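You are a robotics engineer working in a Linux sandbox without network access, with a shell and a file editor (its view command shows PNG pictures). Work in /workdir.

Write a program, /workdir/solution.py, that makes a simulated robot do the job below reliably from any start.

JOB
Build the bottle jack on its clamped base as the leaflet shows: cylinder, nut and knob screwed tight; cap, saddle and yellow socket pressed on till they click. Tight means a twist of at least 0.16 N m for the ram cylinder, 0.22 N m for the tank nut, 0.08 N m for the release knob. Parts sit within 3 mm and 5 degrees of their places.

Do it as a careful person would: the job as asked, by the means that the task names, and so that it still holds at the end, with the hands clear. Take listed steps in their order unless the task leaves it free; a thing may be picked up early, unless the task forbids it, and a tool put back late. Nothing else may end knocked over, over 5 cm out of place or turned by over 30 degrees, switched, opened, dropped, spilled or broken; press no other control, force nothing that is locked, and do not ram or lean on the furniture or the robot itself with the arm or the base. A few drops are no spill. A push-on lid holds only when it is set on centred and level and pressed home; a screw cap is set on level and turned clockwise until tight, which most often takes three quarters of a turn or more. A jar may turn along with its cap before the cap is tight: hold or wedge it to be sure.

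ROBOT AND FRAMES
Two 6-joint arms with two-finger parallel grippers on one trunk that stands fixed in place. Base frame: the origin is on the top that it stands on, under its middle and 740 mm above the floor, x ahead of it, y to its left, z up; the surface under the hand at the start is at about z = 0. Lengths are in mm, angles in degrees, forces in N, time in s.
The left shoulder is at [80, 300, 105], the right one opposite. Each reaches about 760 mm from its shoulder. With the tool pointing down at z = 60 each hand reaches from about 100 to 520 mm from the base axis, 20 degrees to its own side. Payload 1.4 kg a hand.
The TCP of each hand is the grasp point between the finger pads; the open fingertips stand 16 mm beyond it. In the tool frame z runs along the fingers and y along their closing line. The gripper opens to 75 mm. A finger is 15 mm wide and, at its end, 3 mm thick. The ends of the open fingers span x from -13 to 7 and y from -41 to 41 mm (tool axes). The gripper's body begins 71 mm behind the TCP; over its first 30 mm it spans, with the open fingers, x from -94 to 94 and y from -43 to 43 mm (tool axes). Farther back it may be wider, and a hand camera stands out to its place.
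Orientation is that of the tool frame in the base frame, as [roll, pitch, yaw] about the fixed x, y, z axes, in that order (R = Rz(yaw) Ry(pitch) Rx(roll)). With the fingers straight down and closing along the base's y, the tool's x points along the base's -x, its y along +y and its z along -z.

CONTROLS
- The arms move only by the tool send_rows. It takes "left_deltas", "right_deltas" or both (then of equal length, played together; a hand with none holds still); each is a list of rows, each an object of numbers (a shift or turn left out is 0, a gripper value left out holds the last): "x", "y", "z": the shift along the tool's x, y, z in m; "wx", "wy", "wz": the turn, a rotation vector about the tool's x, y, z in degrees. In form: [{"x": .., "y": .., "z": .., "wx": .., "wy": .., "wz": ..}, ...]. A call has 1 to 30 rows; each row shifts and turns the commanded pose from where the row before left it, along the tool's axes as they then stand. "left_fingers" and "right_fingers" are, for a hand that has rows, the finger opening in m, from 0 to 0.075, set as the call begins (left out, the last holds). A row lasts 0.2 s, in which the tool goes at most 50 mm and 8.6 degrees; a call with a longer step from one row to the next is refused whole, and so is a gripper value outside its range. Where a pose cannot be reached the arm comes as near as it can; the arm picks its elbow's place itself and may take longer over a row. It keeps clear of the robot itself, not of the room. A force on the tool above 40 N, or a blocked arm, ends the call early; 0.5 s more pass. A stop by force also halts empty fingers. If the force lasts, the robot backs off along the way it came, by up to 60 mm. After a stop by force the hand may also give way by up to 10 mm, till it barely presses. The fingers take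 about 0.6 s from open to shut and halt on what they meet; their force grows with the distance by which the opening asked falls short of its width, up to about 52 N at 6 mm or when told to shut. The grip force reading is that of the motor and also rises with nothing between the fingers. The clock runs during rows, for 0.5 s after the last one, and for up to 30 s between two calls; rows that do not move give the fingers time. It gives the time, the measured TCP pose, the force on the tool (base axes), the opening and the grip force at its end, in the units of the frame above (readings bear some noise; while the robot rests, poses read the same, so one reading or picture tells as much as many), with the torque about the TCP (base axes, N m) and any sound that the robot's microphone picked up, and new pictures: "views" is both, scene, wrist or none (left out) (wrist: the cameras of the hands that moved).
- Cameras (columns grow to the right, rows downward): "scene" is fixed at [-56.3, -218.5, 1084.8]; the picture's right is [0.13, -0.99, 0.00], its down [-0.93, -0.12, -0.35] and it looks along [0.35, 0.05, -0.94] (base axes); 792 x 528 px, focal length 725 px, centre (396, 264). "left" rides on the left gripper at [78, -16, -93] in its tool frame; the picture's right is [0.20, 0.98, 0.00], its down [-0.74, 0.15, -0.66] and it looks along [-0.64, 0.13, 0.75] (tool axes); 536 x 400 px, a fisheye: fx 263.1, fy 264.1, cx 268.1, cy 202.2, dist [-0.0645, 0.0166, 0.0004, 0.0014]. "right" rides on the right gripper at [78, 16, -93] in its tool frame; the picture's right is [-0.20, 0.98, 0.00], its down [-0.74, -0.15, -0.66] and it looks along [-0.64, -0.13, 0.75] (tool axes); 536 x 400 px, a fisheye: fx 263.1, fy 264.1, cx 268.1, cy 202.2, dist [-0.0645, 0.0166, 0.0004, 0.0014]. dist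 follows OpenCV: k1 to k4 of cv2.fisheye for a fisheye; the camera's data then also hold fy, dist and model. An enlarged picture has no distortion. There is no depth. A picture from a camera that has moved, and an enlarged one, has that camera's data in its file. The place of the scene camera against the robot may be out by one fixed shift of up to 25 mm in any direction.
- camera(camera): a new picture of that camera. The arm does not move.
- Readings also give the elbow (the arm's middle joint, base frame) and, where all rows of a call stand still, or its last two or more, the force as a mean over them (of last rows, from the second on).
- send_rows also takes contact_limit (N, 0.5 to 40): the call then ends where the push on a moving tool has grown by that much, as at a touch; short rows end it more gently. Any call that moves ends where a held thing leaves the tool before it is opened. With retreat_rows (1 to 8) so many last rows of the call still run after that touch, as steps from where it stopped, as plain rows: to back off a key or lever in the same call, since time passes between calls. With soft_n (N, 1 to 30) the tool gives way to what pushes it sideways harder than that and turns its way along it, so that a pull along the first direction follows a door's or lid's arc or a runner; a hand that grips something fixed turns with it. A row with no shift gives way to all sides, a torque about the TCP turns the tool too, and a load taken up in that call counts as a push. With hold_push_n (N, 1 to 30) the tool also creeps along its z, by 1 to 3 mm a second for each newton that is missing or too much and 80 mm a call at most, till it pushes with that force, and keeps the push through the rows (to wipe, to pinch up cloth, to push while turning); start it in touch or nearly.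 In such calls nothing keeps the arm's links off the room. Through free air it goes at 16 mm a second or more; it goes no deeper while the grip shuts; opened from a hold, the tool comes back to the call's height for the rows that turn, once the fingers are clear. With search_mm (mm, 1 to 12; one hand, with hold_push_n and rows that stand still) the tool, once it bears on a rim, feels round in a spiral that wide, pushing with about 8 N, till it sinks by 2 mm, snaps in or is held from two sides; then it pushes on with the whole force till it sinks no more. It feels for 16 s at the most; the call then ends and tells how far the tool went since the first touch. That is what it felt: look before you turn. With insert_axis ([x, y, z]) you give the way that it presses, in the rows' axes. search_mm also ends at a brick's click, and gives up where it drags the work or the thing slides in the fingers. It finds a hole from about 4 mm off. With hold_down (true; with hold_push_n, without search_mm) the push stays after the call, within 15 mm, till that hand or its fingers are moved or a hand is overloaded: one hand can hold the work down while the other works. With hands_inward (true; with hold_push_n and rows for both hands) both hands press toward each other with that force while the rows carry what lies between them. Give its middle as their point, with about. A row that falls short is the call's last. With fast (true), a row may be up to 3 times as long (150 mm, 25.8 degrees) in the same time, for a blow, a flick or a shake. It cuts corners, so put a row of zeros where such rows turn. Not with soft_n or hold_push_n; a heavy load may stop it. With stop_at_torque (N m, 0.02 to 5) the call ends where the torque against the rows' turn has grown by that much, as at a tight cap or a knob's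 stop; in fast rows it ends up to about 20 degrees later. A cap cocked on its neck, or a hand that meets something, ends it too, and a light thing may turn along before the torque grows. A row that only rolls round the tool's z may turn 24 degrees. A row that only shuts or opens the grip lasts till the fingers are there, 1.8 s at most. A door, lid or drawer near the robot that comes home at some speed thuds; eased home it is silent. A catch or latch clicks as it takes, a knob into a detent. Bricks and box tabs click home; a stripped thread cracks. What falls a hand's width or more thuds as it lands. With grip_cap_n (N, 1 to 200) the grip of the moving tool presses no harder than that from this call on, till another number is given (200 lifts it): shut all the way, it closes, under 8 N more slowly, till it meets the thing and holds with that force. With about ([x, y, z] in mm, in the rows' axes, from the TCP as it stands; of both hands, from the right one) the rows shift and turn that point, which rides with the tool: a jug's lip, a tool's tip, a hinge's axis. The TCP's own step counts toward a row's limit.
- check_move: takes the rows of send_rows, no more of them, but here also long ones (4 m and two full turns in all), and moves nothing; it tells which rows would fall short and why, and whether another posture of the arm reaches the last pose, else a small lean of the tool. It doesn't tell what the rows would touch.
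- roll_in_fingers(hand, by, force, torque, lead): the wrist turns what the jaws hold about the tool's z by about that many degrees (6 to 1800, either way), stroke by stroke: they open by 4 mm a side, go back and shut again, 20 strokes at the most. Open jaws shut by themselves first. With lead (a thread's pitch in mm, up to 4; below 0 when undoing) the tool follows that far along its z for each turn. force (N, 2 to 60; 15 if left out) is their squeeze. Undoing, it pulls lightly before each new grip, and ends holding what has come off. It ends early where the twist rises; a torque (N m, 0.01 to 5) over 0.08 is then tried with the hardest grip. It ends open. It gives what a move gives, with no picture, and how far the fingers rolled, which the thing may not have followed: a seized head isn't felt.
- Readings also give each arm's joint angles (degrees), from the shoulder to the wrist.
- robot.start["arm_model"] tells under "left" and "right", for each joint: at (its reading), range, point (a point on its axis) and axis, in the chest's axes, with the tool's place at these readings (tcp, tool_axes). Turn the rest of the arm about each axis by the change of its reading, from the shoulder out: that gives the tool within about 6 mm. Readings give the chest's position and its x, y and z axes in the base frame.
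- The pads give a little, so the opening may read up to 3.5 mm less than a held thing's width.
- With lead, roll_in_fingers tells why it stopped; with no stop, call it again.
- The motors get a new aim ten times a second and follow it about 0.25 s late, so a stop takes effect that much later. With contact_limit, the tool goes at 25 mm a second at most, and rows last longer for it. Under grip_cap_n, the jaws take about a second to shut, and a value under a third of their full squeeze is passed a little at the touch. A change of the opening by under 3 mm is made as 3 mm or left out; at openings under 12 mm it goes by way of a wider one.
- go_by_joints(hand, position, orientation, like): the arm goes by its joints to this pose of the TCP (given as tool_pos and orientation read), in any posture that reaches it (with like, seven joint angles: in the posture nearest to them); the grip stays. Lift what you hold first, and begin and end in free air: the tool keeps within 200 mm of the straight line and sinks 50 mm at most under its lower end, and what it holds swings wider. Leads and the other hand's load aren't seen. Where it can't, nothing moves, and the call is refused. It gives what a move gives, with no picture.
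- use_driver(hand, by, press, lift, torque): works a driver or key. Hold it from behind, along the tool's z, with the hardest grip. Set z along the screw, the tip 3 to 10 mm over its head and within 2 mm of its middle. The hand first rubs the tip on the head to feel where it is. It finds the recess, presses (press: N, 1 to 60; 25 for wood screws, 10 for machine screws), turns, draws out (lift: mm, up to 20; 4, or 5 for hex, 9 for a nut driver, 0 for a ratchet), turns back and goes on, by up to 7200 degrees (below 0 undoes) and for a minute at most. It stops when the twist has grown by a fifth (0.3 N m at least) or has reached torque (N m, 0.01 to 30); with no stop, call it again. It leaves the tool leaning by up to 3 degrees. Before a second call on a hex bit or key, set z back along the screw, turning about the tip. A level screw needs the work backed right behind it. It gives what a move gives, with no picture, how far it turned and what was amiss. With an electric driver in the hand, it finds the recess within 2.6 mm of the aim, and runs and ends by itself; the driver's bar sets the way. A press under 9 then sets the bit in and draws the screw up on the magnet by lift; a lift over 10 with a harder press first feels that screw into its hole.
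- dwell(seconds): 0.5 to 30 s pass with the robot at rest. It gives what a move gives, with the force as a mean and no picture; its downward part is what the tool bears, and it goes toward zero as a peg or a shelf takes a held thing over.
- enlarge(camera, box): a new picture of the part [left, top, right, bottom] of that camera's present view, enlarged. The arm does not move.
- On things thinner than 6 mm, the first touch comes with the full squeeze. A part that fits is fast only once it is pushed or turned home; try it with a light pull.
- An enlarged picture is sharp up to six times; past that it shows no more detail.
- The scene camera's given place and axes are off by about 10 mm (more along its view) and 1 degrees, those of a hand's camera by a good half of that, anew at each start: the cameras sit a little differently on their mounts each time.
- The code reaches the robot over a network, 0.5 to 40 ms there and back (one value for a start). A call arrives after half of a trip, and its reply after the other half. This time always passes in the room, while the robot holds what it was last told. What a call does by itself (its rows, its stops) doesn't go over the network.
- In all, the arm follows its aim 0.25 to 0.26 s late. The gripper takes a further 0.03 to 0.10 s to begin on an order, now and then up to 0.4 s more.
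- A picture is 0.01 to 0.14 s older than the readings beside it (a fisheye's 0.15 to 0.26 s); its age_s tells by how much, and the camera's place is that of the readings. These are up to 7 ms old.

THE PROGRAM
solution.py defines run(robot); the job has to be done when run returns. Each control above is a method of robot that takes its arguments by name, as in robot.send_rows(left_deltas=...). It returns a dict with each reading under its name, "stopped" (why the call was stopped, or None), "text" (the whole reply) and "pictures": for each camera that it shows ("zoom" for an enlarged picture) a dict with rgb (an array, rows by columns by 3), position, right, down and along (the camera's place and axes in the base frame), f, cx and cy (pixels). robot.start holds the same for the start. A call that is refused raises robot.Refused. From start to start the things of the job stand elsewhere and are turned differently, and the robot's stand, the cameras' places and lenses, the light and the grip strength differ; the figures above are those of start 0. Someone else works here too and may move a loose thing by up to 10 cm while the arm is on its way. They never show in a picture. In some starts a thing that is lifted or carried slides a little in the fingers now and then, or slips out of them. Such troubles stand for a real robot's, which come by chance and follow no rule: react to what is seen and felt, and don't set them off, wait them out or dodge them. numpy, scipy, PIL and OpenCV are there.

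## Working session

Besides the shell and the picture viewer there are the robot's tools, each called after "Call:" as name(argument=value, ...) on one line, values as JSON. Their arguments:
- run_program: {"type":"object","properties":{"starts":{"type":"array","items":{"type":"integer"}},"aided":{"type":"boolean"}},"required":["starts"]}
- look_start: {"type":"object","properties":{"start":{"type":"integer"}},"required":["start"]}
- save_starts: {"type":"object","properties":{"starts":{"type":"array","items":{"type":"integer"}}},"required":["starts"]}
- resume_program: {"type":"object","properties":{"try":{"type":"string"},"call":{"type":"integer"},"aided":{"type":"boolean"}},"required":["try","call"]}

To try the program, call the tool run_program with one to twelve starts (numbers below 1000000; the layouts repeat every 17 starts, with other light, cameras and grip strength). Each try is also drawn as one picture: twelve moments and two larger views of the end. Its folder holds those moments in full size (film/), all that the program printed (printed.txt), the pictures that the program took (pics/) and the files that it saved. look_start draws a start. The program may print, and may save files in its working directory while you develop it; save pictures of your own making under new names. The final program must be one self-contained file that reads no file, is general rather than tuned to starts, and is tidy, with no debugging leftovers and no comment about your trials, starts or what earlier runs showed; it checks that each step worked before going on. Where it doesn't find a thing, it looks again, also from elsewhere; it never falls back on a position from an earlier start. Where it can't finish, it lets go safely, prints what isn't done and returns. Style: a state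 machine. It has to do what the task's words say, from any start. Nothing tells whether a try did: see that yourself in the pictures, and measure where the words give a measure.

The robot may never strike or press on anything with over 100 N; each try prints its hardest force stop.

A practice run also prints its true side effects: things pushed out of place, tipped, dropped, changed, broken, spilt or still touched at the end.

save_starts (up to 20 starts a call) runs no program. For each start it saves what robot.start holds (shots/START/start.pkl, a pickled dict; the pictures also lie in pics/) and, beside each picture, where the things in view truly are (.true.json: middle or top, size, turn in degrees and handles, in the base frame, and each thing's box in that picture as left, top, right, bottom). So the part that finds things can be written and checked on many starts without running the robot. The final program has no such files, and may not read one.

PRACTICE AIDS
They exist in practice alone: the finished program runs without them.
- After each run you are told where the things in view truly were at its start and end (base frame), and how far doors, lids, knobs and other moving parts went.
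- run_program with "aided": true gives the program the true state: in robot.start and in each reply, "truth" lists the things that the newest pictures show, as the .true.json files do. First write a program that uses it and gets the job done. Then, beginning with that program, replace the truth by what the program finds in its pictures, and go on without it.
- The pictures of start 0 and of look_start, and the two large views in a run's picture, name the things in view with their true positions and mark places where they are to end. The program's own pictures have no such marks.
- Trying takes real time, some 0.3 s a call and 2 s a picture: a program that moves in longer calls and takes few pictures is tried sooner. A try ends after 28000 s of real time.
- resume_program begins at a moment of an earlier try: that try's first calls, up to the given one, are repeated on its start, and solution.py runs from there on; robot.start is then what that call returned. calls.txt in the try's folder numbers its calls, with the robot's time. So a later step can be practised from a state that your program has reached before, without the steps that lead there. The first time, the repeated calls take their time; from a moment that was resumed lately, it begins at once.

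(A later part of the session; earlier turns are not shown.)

View /workdir/w/m0.png

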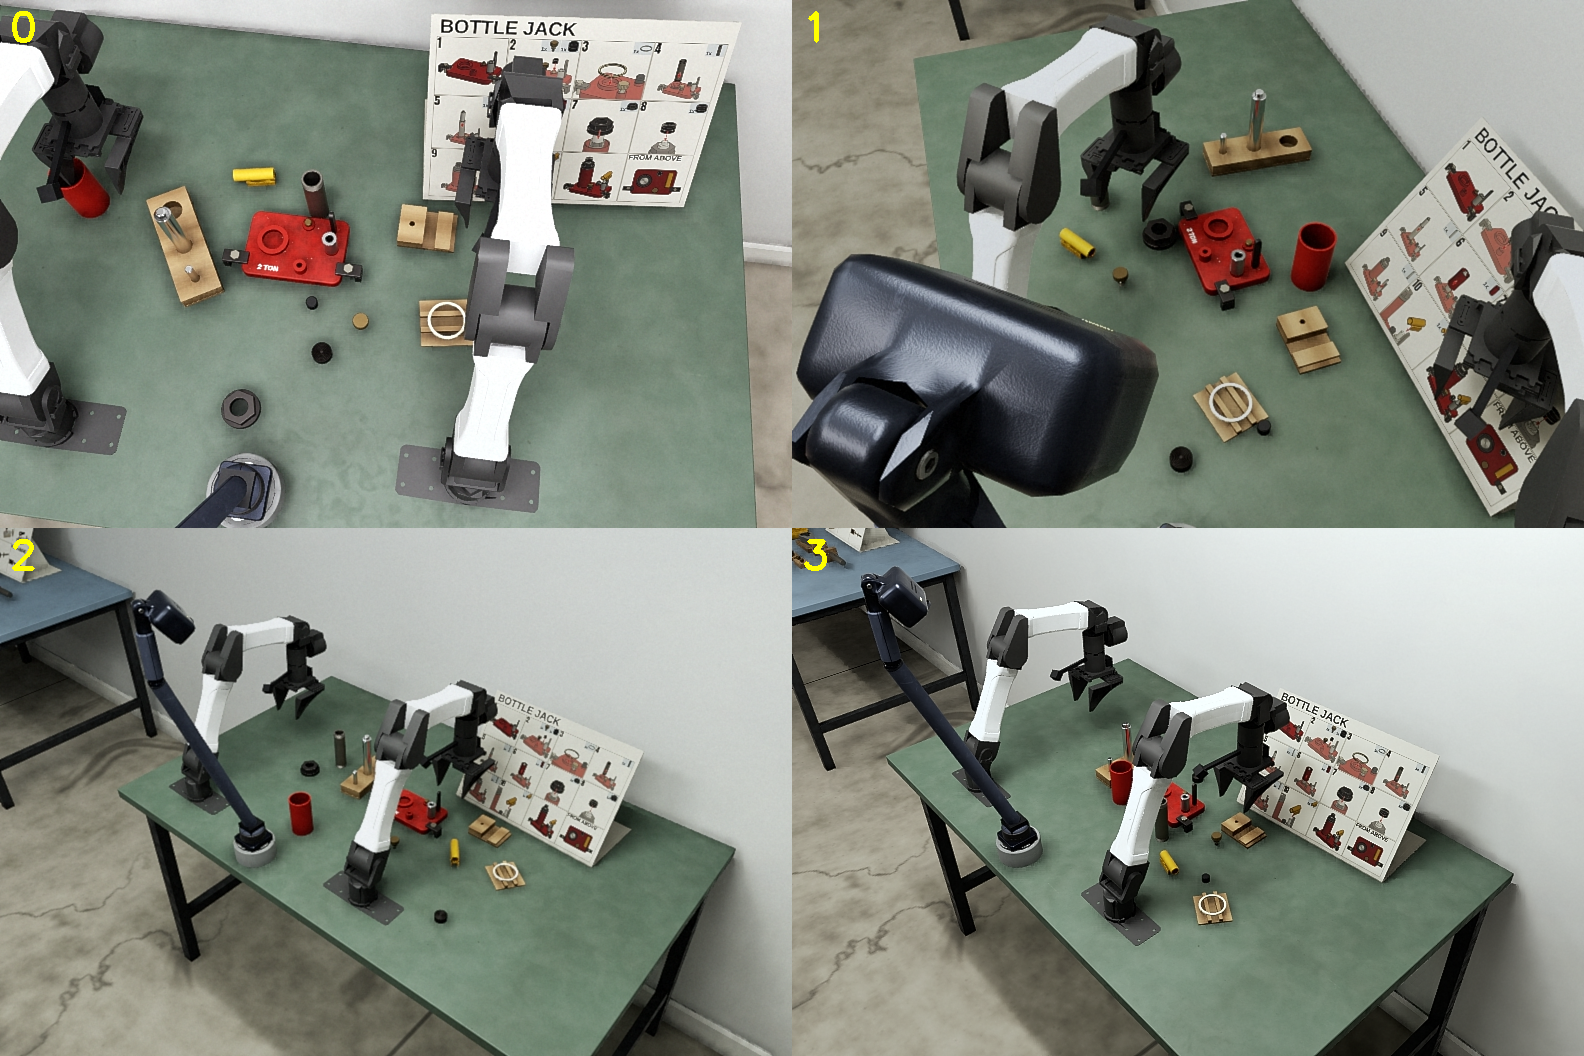

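View /workdir/w/m1.png

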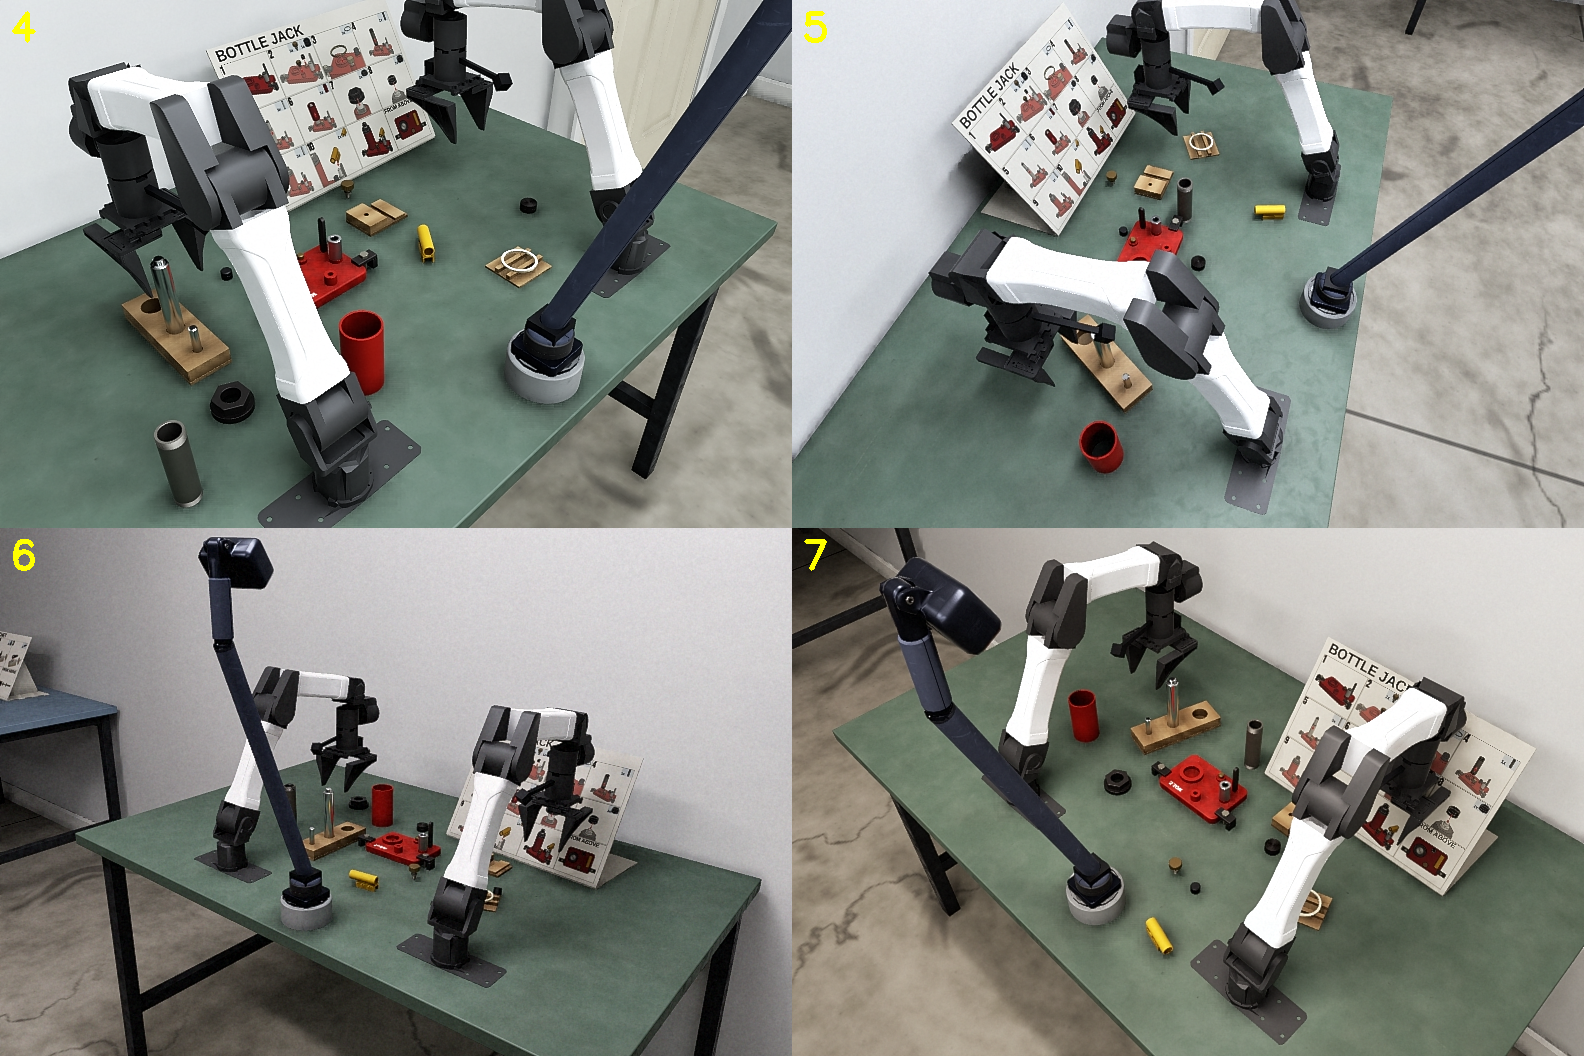

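View /workdir/w/m2.png

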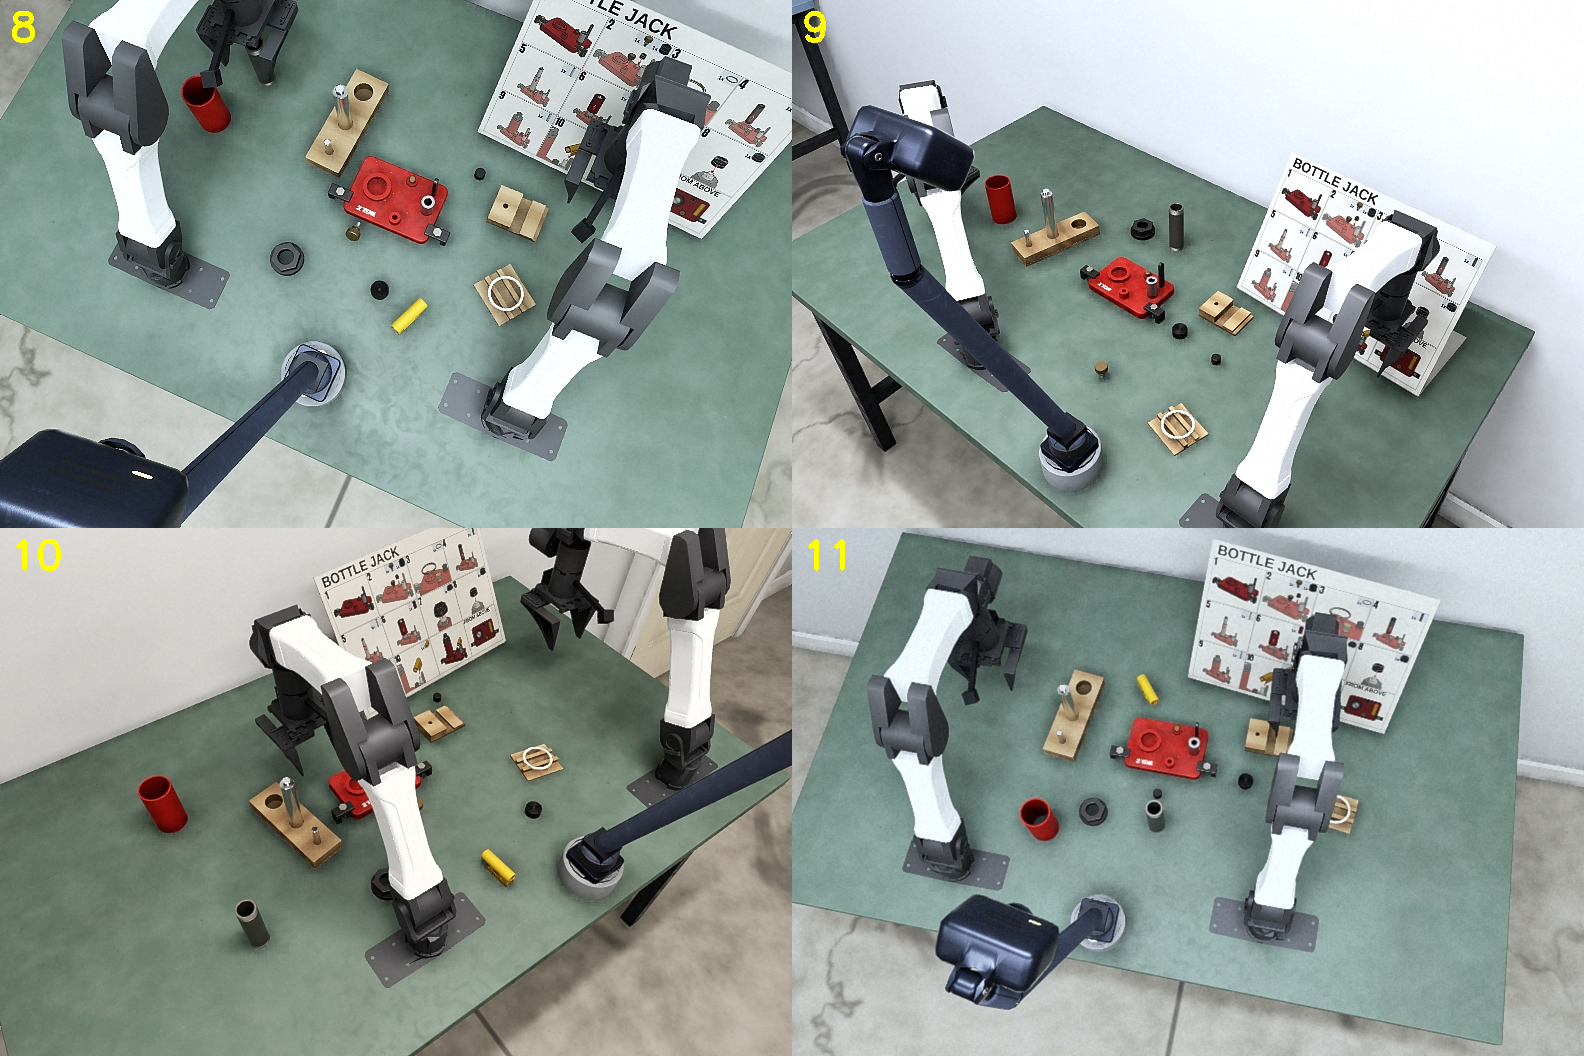

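View /workdir/w/m3.png

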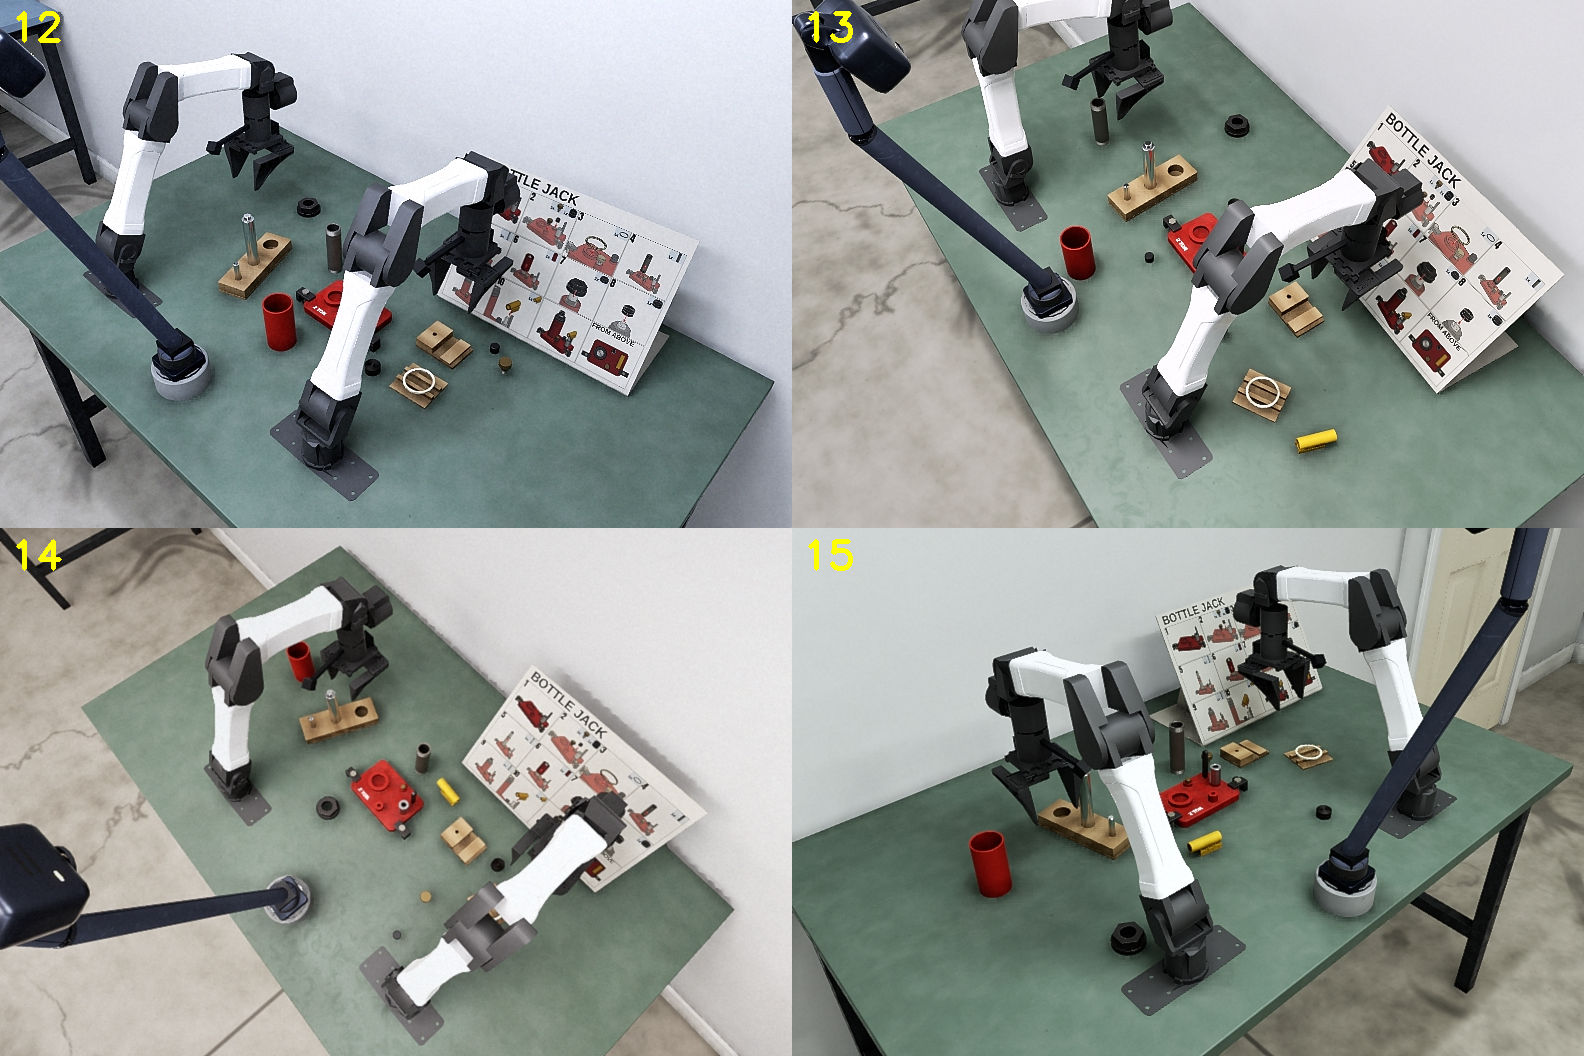

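```bash
cd /workdir; cat > w/tab.py <<'E'
import json,collections
T=collections.defaultdict(dict)
for s in range(17):
    for c in ('scene','left','right'):
        for t in json.load(open(f'shots/{s}/pics/000_{c}.true.json'))['things']:
            T[t['name']][s]=t
for n,d in T.items():
    print(n,{tuple(t['size']) for t in d.values()},{t['tilt'] for t in d.values()},{tuple(t['foot_top_z']) for t in d.values()})
    print('   ',' '.join(f"{s}:({t['centre'][0]:.0f},{t['centre'][1]:.0f},{t['yaw']:.0f})" for s,t in d.items()))
E
python3 w/tab.py
cat > solution.py <<'E'
import numpy as np, cv2
def save(n,p): cv2.imwrite(n+'.png',p['rgb'][:,:,::-1])
def run(robot):
    print([a for a in dir(robot) if not a.startswith('_')])
    r=robot.send_rows(right_deltas=[{'z':-0.03}]*3)
    r=robot.go_by_joints(hand='right',position=[100,-620,200],orientation=[180,0,90])
    print(r['text'])
    r=robot.camera(camera='scene')
    print(r.keys(), r.get('truth'))
    for n,b in dict(a=[420,10,590,123],b=[570,10,750,130],c=[415,95,590,212],d=[550,95,725,212],base=[220,190,370,290],sock=[220,150,300,203],small=[280,285,400,365],nut=[200,380,290,440],rack=[110,180,305,310],seal=[400,285,505,355],cyl=[270,160,375,230]).items():
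        r=robot.enlarge(camera='scene',box=b)
        print({k:(v if k!='rgb' else v.shape) for k,v in r['pictures']['zoom'].items()})
        save('z_'+n,r['pictures']['zoom'])
E
```

```text
tank seal {(58.0, 58.0, 4.0)} {0} {(12.0, 16.0)}
    0:(282,-246,-81) 1:(230,37,-122) 2:(327,-514,-126) 3:(209,-428,-124) 4:(169,-168,-93) 5:(364,-352,-59) 6:(278,-222,-68) 7:(248,-266,-71) 8:(243,-230,-126) 9:(161,-93,-105) 10:(238,-100,-102) 11:(305,-400,-97) 12:(277,-324,-86) 13:(227,-352,-60) 14:(325,-295,-103) 15:(330,-296,-102) 16:(336,-587,-104)
jack ram {(24.0, 24.0, 142.0)} {0} {(6.0, 148.0)}
    0:(345,170,-59) 1:(705,211,-139) 2:(404,-8,-83) 3:(387,88,-91) 4:(399,313,-91) 5:(353,250,-119) 6:(283,209,-90) 7:(398,215,-106) 8:(406,132,-94) 9:(372,432,-105) 10:(359,374,-79) 11:(397,150,-96) 12:(282,139,-73) 13:(304,145,-85) 14:(350,281,-111) 15:(425,219,-76) 16:(464,-117,-68)
oil tank {(56.0, 56.0, 100.0)} {0} {(0.0, 100.0)}
    0:(410,345,-23) 1:(490,21,25) 2:(140,-20,-29) 3:(301,1,170) 4:(161,176,-74) 5:(297,393,-1) 6:(481,207,62) 7:(264,346,-97) 8:(333,353,-5) 9:(368,593,179) 10:(508,558,-13) 11:(164,151,-14) 12:(184,-58,-169) 13:(91,55,160) 14:(378,454,-98) 15:(413,422,-31) 16:(132,-1,-28)
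pump plunger {(12.0, 12.0, 60.0)} {0} {(6.0, 66.0)}
    0:(295,140,-59) 1:(667,255,-139) 2:(347,-15,-83) 3:(329,89,-91) 4:(341,314,-91) 5:(303,278,-119) 6:(225,209,-90) 7:(342,231,-106) 8:(348,135,-94) 9:(316,447,-105) 10:(302,363,-79) 11:(339,156,-96) 12:(226,122,-73) 13:(246,140,-85) 14:(296,302,-111) 15:(368,205,-76) 16:(411,-139,-68)
overload valve cap {(18.0, 18.0, 15.0)} {0, 25} {(-2.0, 23.0), (0.0, 15.0)}
    0:(285,-39,4) 1:(220,-17,-124) 2:(273,-151,-21) 3:(257,-355,101) 4:(476,182,10) 5:(443,-42,-165) 6:(326,-237,71) 7:(138,-107,178) 8:(421,-114,-178) 9:(324,-54,33) 10:(495,-42,-68) 11:(272,-52,97) 12:(440,-374,158) 13:(213,1,83) 14:(130,-206,63) 15:(361,-106,-43) 16:(227,-358,155)
release knob {(24.0, 24.0, 33.0)} {0, 68} {(-13.0, 31.0), (0.0, 33.0)}
    0:(260,-119,131) 1:(342,276,-96) 2:(233,-250,106) 3:(354,-286,87) 4:(519,-110,119) 5:(520,-167,-141) 6:(272,-57,75) 7:(140,-55,75) 8:(245,41,-109) 9:(164,88,28) 10:(271,171,-144) 11:(338,-286,34) 12:(406,-420,-67) 14:(228,-187,80) 15:(450,-106,6) 16:(477,-268,-67)
ram cylinder {(32.0, 32.0, 112.0)} {0} {(0.0, 112.0)}
    0:(442,-23,68) 1:(477,397,12) 2:(409,101,14) 3:(277,-180,-13) 4:(169,437,34) 5:(332,-125,90) 6:(310,372,106) 7:(445,31,-154) 8:(440,304,49) 9:(535,213,-154) 10:(207,524,140) 11:(210,-63,-19) 12:(403,20,-36) 13:(294,333,96) 14:(430,51,111) 15:(482,-50,-94) 16:(174,-209,60)
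tank nut {(56.0, 56.0, 23.0)} {0} {(0.0, 23.0)}
    0:(113,35,-74) 1:(456,270,-17) 2:(331,147,109) 3:(625,129,20) 4:(244,327,95) 5:(248,67,152) 6:(535,337,135) 7:(210,183,-89) 8:(153,125,98) 9:(526,304,122) 10:(173,301,-80) 11:(212,64,-157) 12:(509,217,94) 13:(565,202,-168) 14:(194,117,155) 15:(158,332,29) 16:(230,-288,93)
jack saddle {(30.0, 30.0, 16.0)} {0} {(0.0, 16.0)}
    0:(210,-67,104) 1:(129,61,-152) 2:(120,-479,13) 3:(492,-68,-70) 4:(264,-317,95) 5:(266,-14,71) 6:(512,99,45) 7:(305,-145,-178) 8:(166,-38,-58) 9:(337,44,3) 10:(150,-11,-149) 11:(331,-218,114) 12:(247,-237,-118) 13:(428,16,66) 14:(401,-239,0) 15:(170,-154,-97) 16:(258,-482,-162)
handle socket {(19.0, 64.0, 32.0)} {0} {(0.0, 32.0)}
    0:(484,89,-169) 1:(370,372,-13) 2:(304,-382,128) 3:(220,-274,-16) 4:(305,-93,53) 5:(157,-188,109) 6:(174,4,-172) 7:(20,-138,-17) 8:(145,-100,67) 9:(325,-228,-116) 10:(90,128,96) 11:(485,13,-52) 12:(477,-69,-112) 13:(248,-470,71) 14:(433,-39,176) 15:(245,91,172) 16:(557,-295,52)
valve stand {(90.0, 64.0, 22.0)} {0} {(0.0, 22.0)}
    0:(430,-200,-90) 1:(375,-21,-135) 2:(430,-400,-90) 3:(430,-300,-90) 4:(430,-100,-90) 5:(430,-200,-90) 6:(430,-150,-90) 7:(380,-150,-90) 8:(380,-200,-90) 9:(430,0,-90) 10:(430,0,-90) 11:(430,-250,-90) 12:(380,-300,-90) 13:(380,-250,-90) 14:(380,-150,-90) 15:(430,-200,-90) 16:(430,-500,-90)
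tube rack {(64.0, 186.0, 26.0)} {0} {(0.0, 26.0)}
    0:(351,174,-59) 1:(709,206,-139) 2:(411,-7,-83) 3:(394,87,-91) 4:(406,313,-91) 5:(359,246,-119) 6:(290,209,-90) 7:(405,213,-106) 8:(413,131,-94) 9:(379,430,-105) 10:(366,375,-79) 11:(404,149,-96) 12:(288,142,-73) 13:(311,146,-85) 14:(357,278,-111) 15:(432,220,-76) 16:(471,-114,-68)
seal rest {(80.0, 72.0, 12.0)} {0} {(0.0, 12.0)}
    0:(282,-246,-81) 1:(230,37,-122) 2:(327,-514,-126) 3:(209,-428,-124) 4:(169,-168,-93) 5:(364,-352,-59) 6:(278,-222,-68) 7:(248,-266,-71) 8:(243,-230,-126) 9:(161,-93,-105) 10:(238,-100,-102) 11:(305,-400,-97) 12:(277,-324,-86) 13:(227,-352,-60) 14:(325,-295,-103) 15:(330,-296,-102) 16:(336,-587,-104)
leaflet {(420.0, 193.0, 265.0)} {0} {(0.0, 265.0)}
    0:(599,-386,-84) 1:(457,-236,-136) 2:(591,-453,-93) 3:(614,-405,-85) 4:(659,-187,-88) 5:(661,-202,-92) 6:(599,-186,-95) 7:(534,-219,-91) 8:(575,-297,-94) 9:(592,-185,-94) 10:(640,-80,-85) 11:(608,-281,-97) 12:(593,-401,-86) 13:(592,-312,-94) 14:(614,-211,-89) 15:(616,-364,-89) 16:(588,-573,-93)
```

Call:
run_program(starts=[0], aided=true)

```text
start 0: the program crashed; ended at 1 s after 2 calls; force stops 0; side effects: none; picture: runs/003_start0/film.png
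truly, at the start (base frame, mm): tank seal middle [282.0, -246.0, 14.0], turned -81.0 degrees; jack ram middle [345.0, 170.0, 77.0], turned -59.0 degrees; oil tank middle [410.0, 345.0, 50.0], turned -23.0 degrees; pump plunger middle [295.0, 140.0, 36.0], turned -59.0 degrees; overload valve cap middle [285.0, -39.0, 8.0], turned 4.0 degrees; release knob middle [260.0, -119.0, 17.0], turned 131.0 degrees; ram cylinder middle [442.0, -23.0, 56.0], turned 68.0 degrees; tank nut middle [113.0, 35.0, 12.0], turned -74.0 degrees; jack saddle middle [210.0, -67.0, 8.0], turned 104.0 degrees; handle socket middle [484.0, 89.0, 16.0], turned -169.0 degrees; valve stand middle [430.0, -200.0, 11.0], turned -90.0 degrees; tube rack middle [351.0, 174.0, 13.0], turned -59.0 degrees; seal rest middle [282.0, -246.0, 6.0], turned -81.0 degrees; leaflet middle [599.0, -386.0, 133.0], turned -84.0 degrees
truly, at the end (base frame, mm): tank seal middle [282.0, -246.0, 14.0], turned -81.0 degrees; jack ram middle [345.0, 170.0, 77.0], turned -59.0 degrees; oil tank middle [410.0, 345.0, 50.0], turned -23.0 degrees; pump plunger middle [295.0, 140.0, 36.0], turned -59.0 degrees; overload valve cap middle [285.0, -39.0, 8.0], turned 4.0 degrees; release knob middle [260.0, -119.0, 17.0], turned 131.0 degrees; ram cylinder middle [442.0, -23.0, 56.0], turned 68.0 degrees; tank nut middle [113.0, 35.0, 12.0], turned -74.0 degrees; jack saddle middle [210.0, -67.0, 8.0], turned 104.0 degrees; handle socket middle [484.0, 89.0, 16.0], turned -169.0 degrees; tube rack middle [351.0, 174.0, 13.0], turned -59.0 degrees; valve stand middle [430.0, -200.0, 11.0], turned -90.0 degrees; seal rest middle [282.0, -246.0, 6.0], turned -81.0 degrees; leaflet middle [599.0, -386.0, 133.0], turned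 -84.0 degrees
['Refused', 'start']
Traceback (most recent call last):
  File "solution.py", line 6, in run
    r=robot.go_by_joints(hand='right',position=[100,-620,200],orientation=[180,0,90])
Refused: it found no way there; nothing moved
```

```bash
cd /workdir; cat runs/003_start0/calls.txt; ls runs/003_start0; cat > w/kin0.py <<'E'
import pickle,numpy as np
from scipy.spatial.transform import Rotation as Ro
np.set_printoptions(precision=3,suppress=True,linewidth=150)
def zero(m,q):
    P=np.array(m['point']);A=np.array(m['axis']);dq=np.radians(np.array(q)-m['at'])
    tcp=np.array(m['tcp']);R=np.array(m['tool_axes']).T
    for i in range(7):
        if i==2: continue
        r=Ro.from_rotvec(A[i]/np.linalg.norm(A[i])*dq[i]).as_matrix()
        for j in range(i+1,7):
            P[j]=P[i]+r@(P[j]-P[i]);A[j]=r@A[j]
        tcp=P[i]+r@(tcp-P[i]);R=r@R
    return P,A,tcp,R
for s in (0,1,9):
    d=pickle.load(open(f'shots/{s}/start.pkl','rb'))
    for h in ('left','right'):
        P,A,t,R=zero(d['arm_model'][h],[0,0,0,90,90,90,0])
        print(s,h);print(np.hstack([P,A]));print(t,R.ravel())
E
python3 w/kin0.py
```

```text
1 0.9 s send_rows
calls.txt
film
film.png
pics
printed.txt
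solution.py
0 left
[[ 60.    300.    -40.9     0.      0.     -1.   ]
 [ 80.001 299.936  -0.     -0.      1.      0.   ]
 [ 80.001 299.936  -0.      0.      0.      0.   ]
 [ 80.048 300.005 264.018  -0.      1.     -0.   ]
 [325.031 300.021 324.058  -0.      1.     -0.   ]
 [364.457 299.978 250.      1.      0.     -0.   ]
 [325.016 300.04  214.731   0.     -0.      1.   ]]
[280.967 300.031  83.737] [-1. -0. -0. -0.  1.  0.  0.  0. -1.]
0 right
[[  60.    -300.     -40.9      0.       0.       1.   ]
 [  80.001 -299.929    0.      -0.       1.       0.   ]
 [  80.001 -299.929    0.       0.       0.       0.   ]
 [  79.96  -299.992  263.992   -0.       1.       0.   ]
 [ 324.979 -300.017  324.039   -0.       1.       0.   ]
 [ 364.485 -299.957  250.024   -1.      -0.      -0.   ]
 [ 325.058 -299.962  214.689    0.      -0.      -1.   ]]
[ 280.979 -299.975   83.765] [-1. -0.  0. -0.  1. -0. -0.  0. -1.]
1 left
[[ 60.    300.    -40.9     0.      0.     -1.   ]
 [ 80.    300.008   0.      0.      1.      0.   ]
 [ 80.    300.008   0.      0.      0.      0.   ]
 [ 80.038 299.941 264.058   0.      1.     -0.   ]
 [324.957 300.001 323.96    0.      1.     -0.   ]
 [364.475 300.006 250.052   1.     -0.     -0.   ]
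 [324.988 300.012 214.738   0.     -0.      1.   ]]
[280.957 299.978  83.71 ] [-1. -0. -0.  0.  1.  0.  0.  0. -1.]
1 right
[[  60.    -300.     -40.9      0.       0.       1.   ]
 [  79.984 -300.009    0.       0.       1.       0.   ]
 [  79.984 -300.009    0.       0.       0.       0.   ]
 [  79.936 -299.919  264.065    0.       1.      -0.   ]
 [ 324.952 -299.963  324.111    0.       1.       0.   ]
 [ 364.492 -300.022  250.108   -1.       0.      -0.   ]
 [ 325.03  -299.987  214.777    0.      -0.      -1.   ]]
[ 280.978 -300.044   83.802] [-1. -0.  0. -0.  1. -0. -0. -0. -1.]
9 left
[[ 60.    300.    -40.9     0.      0.     -1.   ]
 [ 79.972 299.998   0.     -0.      1.      0.   ]
 [ 79.972 299.998   0.      0.      0.      0.   ]
 [ 79.998 300.003 264.029  -0.      1.      0.   ]
 [324.975 299.937 324.058  -0.      1.      0.   ]
 [364.462 299.993 250.062   1.      0.     -0.   ]
 [324.96  300.05  214.758   0.     -0.      1.   ]]
[280.937 300.019  83.766] [-1. -0. -0. -0.  1.  0.  0.  0. -1.]
9 right
[[  60.    -300.     -40.9      0.       0.       1.   ]
 [  80.    -300.019    0.      -0.       1.       0.   ]
 [  80.    -300.019    0.       0.       0.       0.   ]
 [  80.019 -300.02   263.994   -0.       1.       0.   ]
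 [ 325.072 -299.914  323.994   -0.       1.       0.   ]
 [ 364.552 -299.935  250.068   -1.      -0.       0.   ]
 [ 325.022 -299.963  214.75    -0.       0.      -1.   ]]
[ 280.964 -299.992   83.768] [-1. -0. -0. -0.  1.  0.  0.  0. -1.]
```

```bash
cd /workdir; cat > solution.py <<'E'
import numpy as np, cv2
def save(n,p): cv2.imwrite(n+'.png',p['rgb'][:,:,::-1])
def run(robot):
    print(robot.start['truth'])
    r=robot.send_rows(right_deltas=[{'x':0.025,'y':-0.035}]*11)
    print(r['text'])
    r=robot.camera(camera='scene')
    print(r.keys())
    for n,b in dict(a=[420,10,590,123],b=[570,10,750,130],c=[415,95,590,212],d=[550,95,725,212],base=[220,190,370,290],sock=[220,150,300,203],small=[280,285,400,365],nut=[200,380,290,440],rack=[110,180,305,310],seal=[400,285,505,355],cyl=[270,160,375,230]).items():
        r=robot.enlarge(camera='scene',box=b)
        print({k:(v if k!='rgb' else v.shape) for k,v in r['pictures']['zoom'].items()})
        save('z_'+n,r['pictures']['zoom'])
    print(r['text'])
E
```

```text
(no output)
```

Call:
run_program(starts=[0], aided=true)

```text
start 0: the program ran to its end; ended at 3 s after 13 calls; force stops 0; side effects: none; picture: runs/004_start0/film.png
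truly, at the start (base frame, mm): tank seal middle [282.0, -246.0, 14.0], turned -81.0 degrees; jack ram middle [345.0, 170.0, 77.0], turned -59.0 degrees; oil tank middle [410.0, 345.0, 50.0], turned -23.0 degrees; pump plunger middle [295.0, 140.0, 36.0], turned -59.0 degrees; overload valve cap middle [285.0, -39.0, 8.0], turned 4.0 degrees; release knob middle [260.0, -119.0, 17.0], turned 131.0 degrees; ram cylinder middle [442.0, -23.0, 56.0], turned 68.0 degrees; tank nut middle [113.0, 35.0, 12.0], turned -74.0 degrees; jack saddle middle [210.0, -67.0, 8.0], turned 104.0 degrees; handle socket middle [484.0, 89.0, 16.0], turned -169.0 degrees; valve stand middle [430.0, -200.0, 11.0], turned -90.0 degrees; tube rack middle [351.0, 174.0, 13.0], turned -59.0 degrees; seal rest middle [282.0, -246.0, 6.0], turned -81.0 degrees; leaflet middle [599.0, -386.0, 133.0], turned -84.0 degrees
truly, at the end (base frame, mm): tank seal middle [282.0, -246.0, 14.0], turned -81.0 degrees; jack ram middle [345.0, 170.0, 77.0], turned -59.0 degrees; oil tank middle [410.0, 345.0, 50.0], turned -23.0 degrees; pump plunger middle [295.0, 140.0, 36.0], turned -59.0 degrees; overload valve cap middle [285.0, -39.0, 8.0], turned 4.0 degrees; release knob middle [260.0, -119.0, 17.0], turned 131.0 degrees; ram cylinder middle [442.0, -23.0, 56.0], turned 68.0 degrees; tank nut middle [113.0, 35.0, 12.0], turned -74.0 degrees; jack saddle middle [210.0, -67.0, 8.0], turned 104.0 degrees; handle socket middle [484.0, 89.0, 16.0], turned -169.0 degrees; tube rack middle [351.0, 174.0, 13.0], turned -59.0 degrees
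 -0.3499]), 'along': array([ 0.3468,  0.046 , -0.9368]), 'f': 3191.5, 'cx': -765.6, 'cy': 1117.6, 'age_s': 0.04, 'rgb': (528, 792, 3)}
{'position': array([ -56.3, -218.5, 1084.8]), 'right': array([ 0.1315, -0.9913,  0.    ]), 'down': array([-0.9287, -0.1232, -0.3499]), 'along': array([ 0.3468,  0.046 , -0.9368]), 'f': 3273.3, 'cx': -84.6, 'cy': 762.7, 'age_s': 0.033, 'rgb': (528, 792, 3)}
{'position': array([ -56.3, -218.5, 1084.8]), 'right': array([ 0.1315, -0.9913,  0.    ]), 'down': array([-0.9287, -0.1232, -0.3499]), 'along': array([ 0.3468,  0.046 , -0.9368]), 'f': 3273.3, 'cx': -693.8, 'cy': 762.7, 'age_s': 0.04, 'rgb': (528, 792, 3)}
{'position': array([ -56.3, -218.5, 1084.8]), 'right': array([ 0.1315, -0.9913,  0.    ]), 'down': array([-0.9287, -0.1232, -0.3499]), 'along': array([ 0.3468,  0.046 , -0.9368]), 'f': 3829.8, 'cx': 929.3, 'cy': 390.7, 'age_s': 0.023, 'rgb': (528, 792, 3)}
{'position': array([ -56.3, -218.5, 1084.8]), 'right': array([ 0.1315, -0.9913,  0.    ]), 'down': array([-0.9287, -0.1232, -0.3499]), 'along': array([ 0.3468,  0.046 , -0.9368]), 'f': 7180.8, 'cx': 1742.4, 'cy': 1130.2, 'age_s': 0.027, 'rgb': (528, 792, 3)}
{'position': array([ -56.3, -218.5, 1084.8]), 'right': array([ 0.1315, -0.9913,  0.    ]), 'down': array([-0.9287, -0.1232, -0.3499]), 'along': array([ 0.3468,  0.046 , -0.9368]), 'f': 4787.2, 'cx': 765.6, 'cy': -138.6, 'age_s': 0.053, 'rgb': (528, 792, 3)}
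{'position': array([ -56.3, -218.5, 1084.8]), 'right': array([ 0.1315, -0.9913,  0.    ]), 'down': array([-0.9287, -0.1232, -0.3499]), 'along': array([ 0.3468,  0.046 , -0.9368]), 'f': 6382.9, 'cx': 1724.8, 'cy': -1020.8, 'age_s': 0.036, 'rgb': (528, 792, 3)}
{'position': array([ -56.3, -218.5, 1084.8]), 'right': array([ 0.1315, -0.9913,  0.    ]), 'down': array([-0.9287, -0.1232, -0.3499]), 'along': array([ 0.3468,  0.046 , -0.9368]), 'f': 2946.0, 'cx': 1161.6, 'cy': 341.2, 'age_s': 0.04, 'rgb': (528, 792, 3)}
{'position': array([ -56.3, -218.5, 1084.8]), 'right': array([ 0.1315, -0.9913,  0.    ]), 'down': array([-0.9287, -0.1232, -0.3499]), 'along': array([ 0.3468,  0.046 , -0.9368]), 'f': 5471.1, 'cx': -30.2, 'cy': -158.4, 'age_s': 0.033, 'rgb': (528, 792, 3)}
{'position': array([ -56.3, -218.5, 1084.8]), 'right': array([ 0.1315, -0.9913,  0.    ]), 'down': array([-0.9287, -0.1232, -0.3499]), 'along': array([ 0.3468,  0.046 , -0.9368]), 'f': 5471.1, 'cx': 950.4, 'cy': 784.5, 'age_s': 0.05, 'rgb': (528, 792, 3)}
7.54 times; it has an f, cx and cy of its own
```

```bash
cd /workdir/runs/004_start0; ls . pics film; head -c 6000 printed.txt | cut -c1-900 | head -24; python3 -c "
import cv2,numpy as np
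g=[cv2.imread(f'z_{n}.png') for n in 'abcd']
cv2.imwrite('/workdir/w/leaf.png',np.vstack([np.hstack(g[:2]),np.hstack(g[2:])]))
g=[cv2.imread(f'z_{n}.png') for n in ['base','rack','seal','small']]
cv2.imwrite('/workdir/w/parts.png',np.vstack([np.hstack(g[:2]),np.hstack(g[2:])]))
"
```

```text
.:
calls.txt
film
film.png
pics
printed.txt
solution.py
z_a.png
z_b.png
z_base.png
z_c.png
z_cyl.png
z_d.png
z_nut.png
z_rack.png
z_seal.png
z_small.png
z_sock.png

film:
00_0s.png
01_0s.png
02_0s.png
03_3s.png
04_3s.png
05_3s.png
06_3s.png
07_3s.png
08_3s.png
09_3s.png
10_3s.png
11_3s.png

pics:
000_left.json
000_left.png
000_right.json
000_right.png
000_scene.json
000_scene.png
002_scene.json
002_scene.png
003_zoom.json
003_zoom.png
004_zoom.json
004_zoom.png
005_zoom.json
005_zoom.png
006_zoom.json
006_zoom.png
007_zoom.json
007_zoom.png
008_zoom.json
008_zoom.png
009_zoom.json
009_zoom.png
010_zoom.json
010_zoom.png
011_zoom.json
011_zoom.png
012_zoom.json
012_zoom.png
013_zoom.json
013_zoom.png
[{'name': 'tank seal', 'centre': [282.0, -246.0, 14.0], 'size': [58.0, 58.0, 4.0], 'yaw': -81.0, 'tilt': 0, 'foot_top_z': [12.0, 16.0]}, {'name': 'jack ram', 'centre': [345.0, 170.0, 77.0], 'size': [24.0, 24.0, 142.0], 'yaw': -59.0, 'tilt': 0, 'foot_top_z': [6.0, 148.0]}, {'name': 'oil tank', 'centre': [410.0, 345.0, 50.0], 'size': [56.0, 56.0, 100.0], 'yaw': -23.0, 'tilt': 0, 'foot_top_z': [0.0, 100.0]}, {'name': 'pump plunger', 'centre': [295.0, 140.0, 36.0], 'size': [12.0, 12.0, 60.0], 'yaw': -59.0, 'tilt': 0, 'foot_top_z': [6.0, 66.0]}, {'name': 'overload valve cap', 'centre': [285.0, -39.0, 8.0], 'size': [18.0, 18.0, 15.0], 'yaw': 4.0, 'tilt': 0, 'foot_top_z': [0.0, 15.0]}, {'name': 'release knob', 'centre': [260.0, -119.0, 17.0], 'size': [24.0, 24.0, 33.0], 'yaw': 131.0, 'tilt': 0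, 'foot_top_z': [0.0, 33.0]}, {'name': 'ram cylinder', 'centre': [442.0, -23.0, 56.0], 'size': [32.0, 3
t: 2.8
left_tool_pos: [397.7, 296.5, 107.2]
left_orientation: [-179.8, -1.2, 179.9]
left_ft_force: [-1.2, 0.1, 0.1]
left_wrist_torque: [0.01, 0.02, 0.0]
left_gripper_width: 75.1
left_grip_force: 0.1
left_joint angles: [0.5, 25.7, 0.0, 77.2, 78.3, 89.8, 0.4]
left_elbow: [195.0, 299.0, 343.1]
right_tool_pos: [128.6, -689.2, 127.9]
right_orientation: [179.9, -1.5, -179.2]
right_ft_force: [-1.8, 7.2, -3.4]
right_wrist_torque: [-0.01, -0.01, -0.06]
right_gripper_width: 75.1
right_grip_force: 0.0
right_joint angles: [-73.3, 31.2, 0.0, 64.3, 85.0, 91.4, -74.0]
right_elbow: [105.1, -450.1, 330.8]
right joints allow a turn about the tool's z of: [20.0, -40.0]
chest position: [0.1, -0.1, 104.8]
chest axes: [[1.0, -0.0001, 0.0], [0.0001, 1.0, 0.0], [0.0, 0.0, 1.0]]
dict_keys(['stopped', 'text', 'taken', 'truth', 'pictures'])
{'position': array([ -56.3, -218.5, 1084.8]), 'right': array([ 0.1315, -0.9913,  0.    ]), 'down': array([-0.9287, -0.1232, -0.3499]), 'along': array([ 0.3468,  0.046 , -0.9368]), 'f': 3379.2, 'cx': -111.8, 'cy': 1184.1, 'age_s': 0.047, 'rgb': (528, 792, 3)}
{'position': array([ -56.3, -218.5, 1084.8]), 'right': array([ 0.1315, -0.9913,  0.    ]), 'down': array([-0.9287, -0.1232, -0.3499]), 'along': array([ 0.3468,  0.046 , -0.9368]), 'f': 3191.5, 'cx': -765.6, 'cy': 1117.6, 'age_s': 0.04, 'rgb': (528, 792, 3)}
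```

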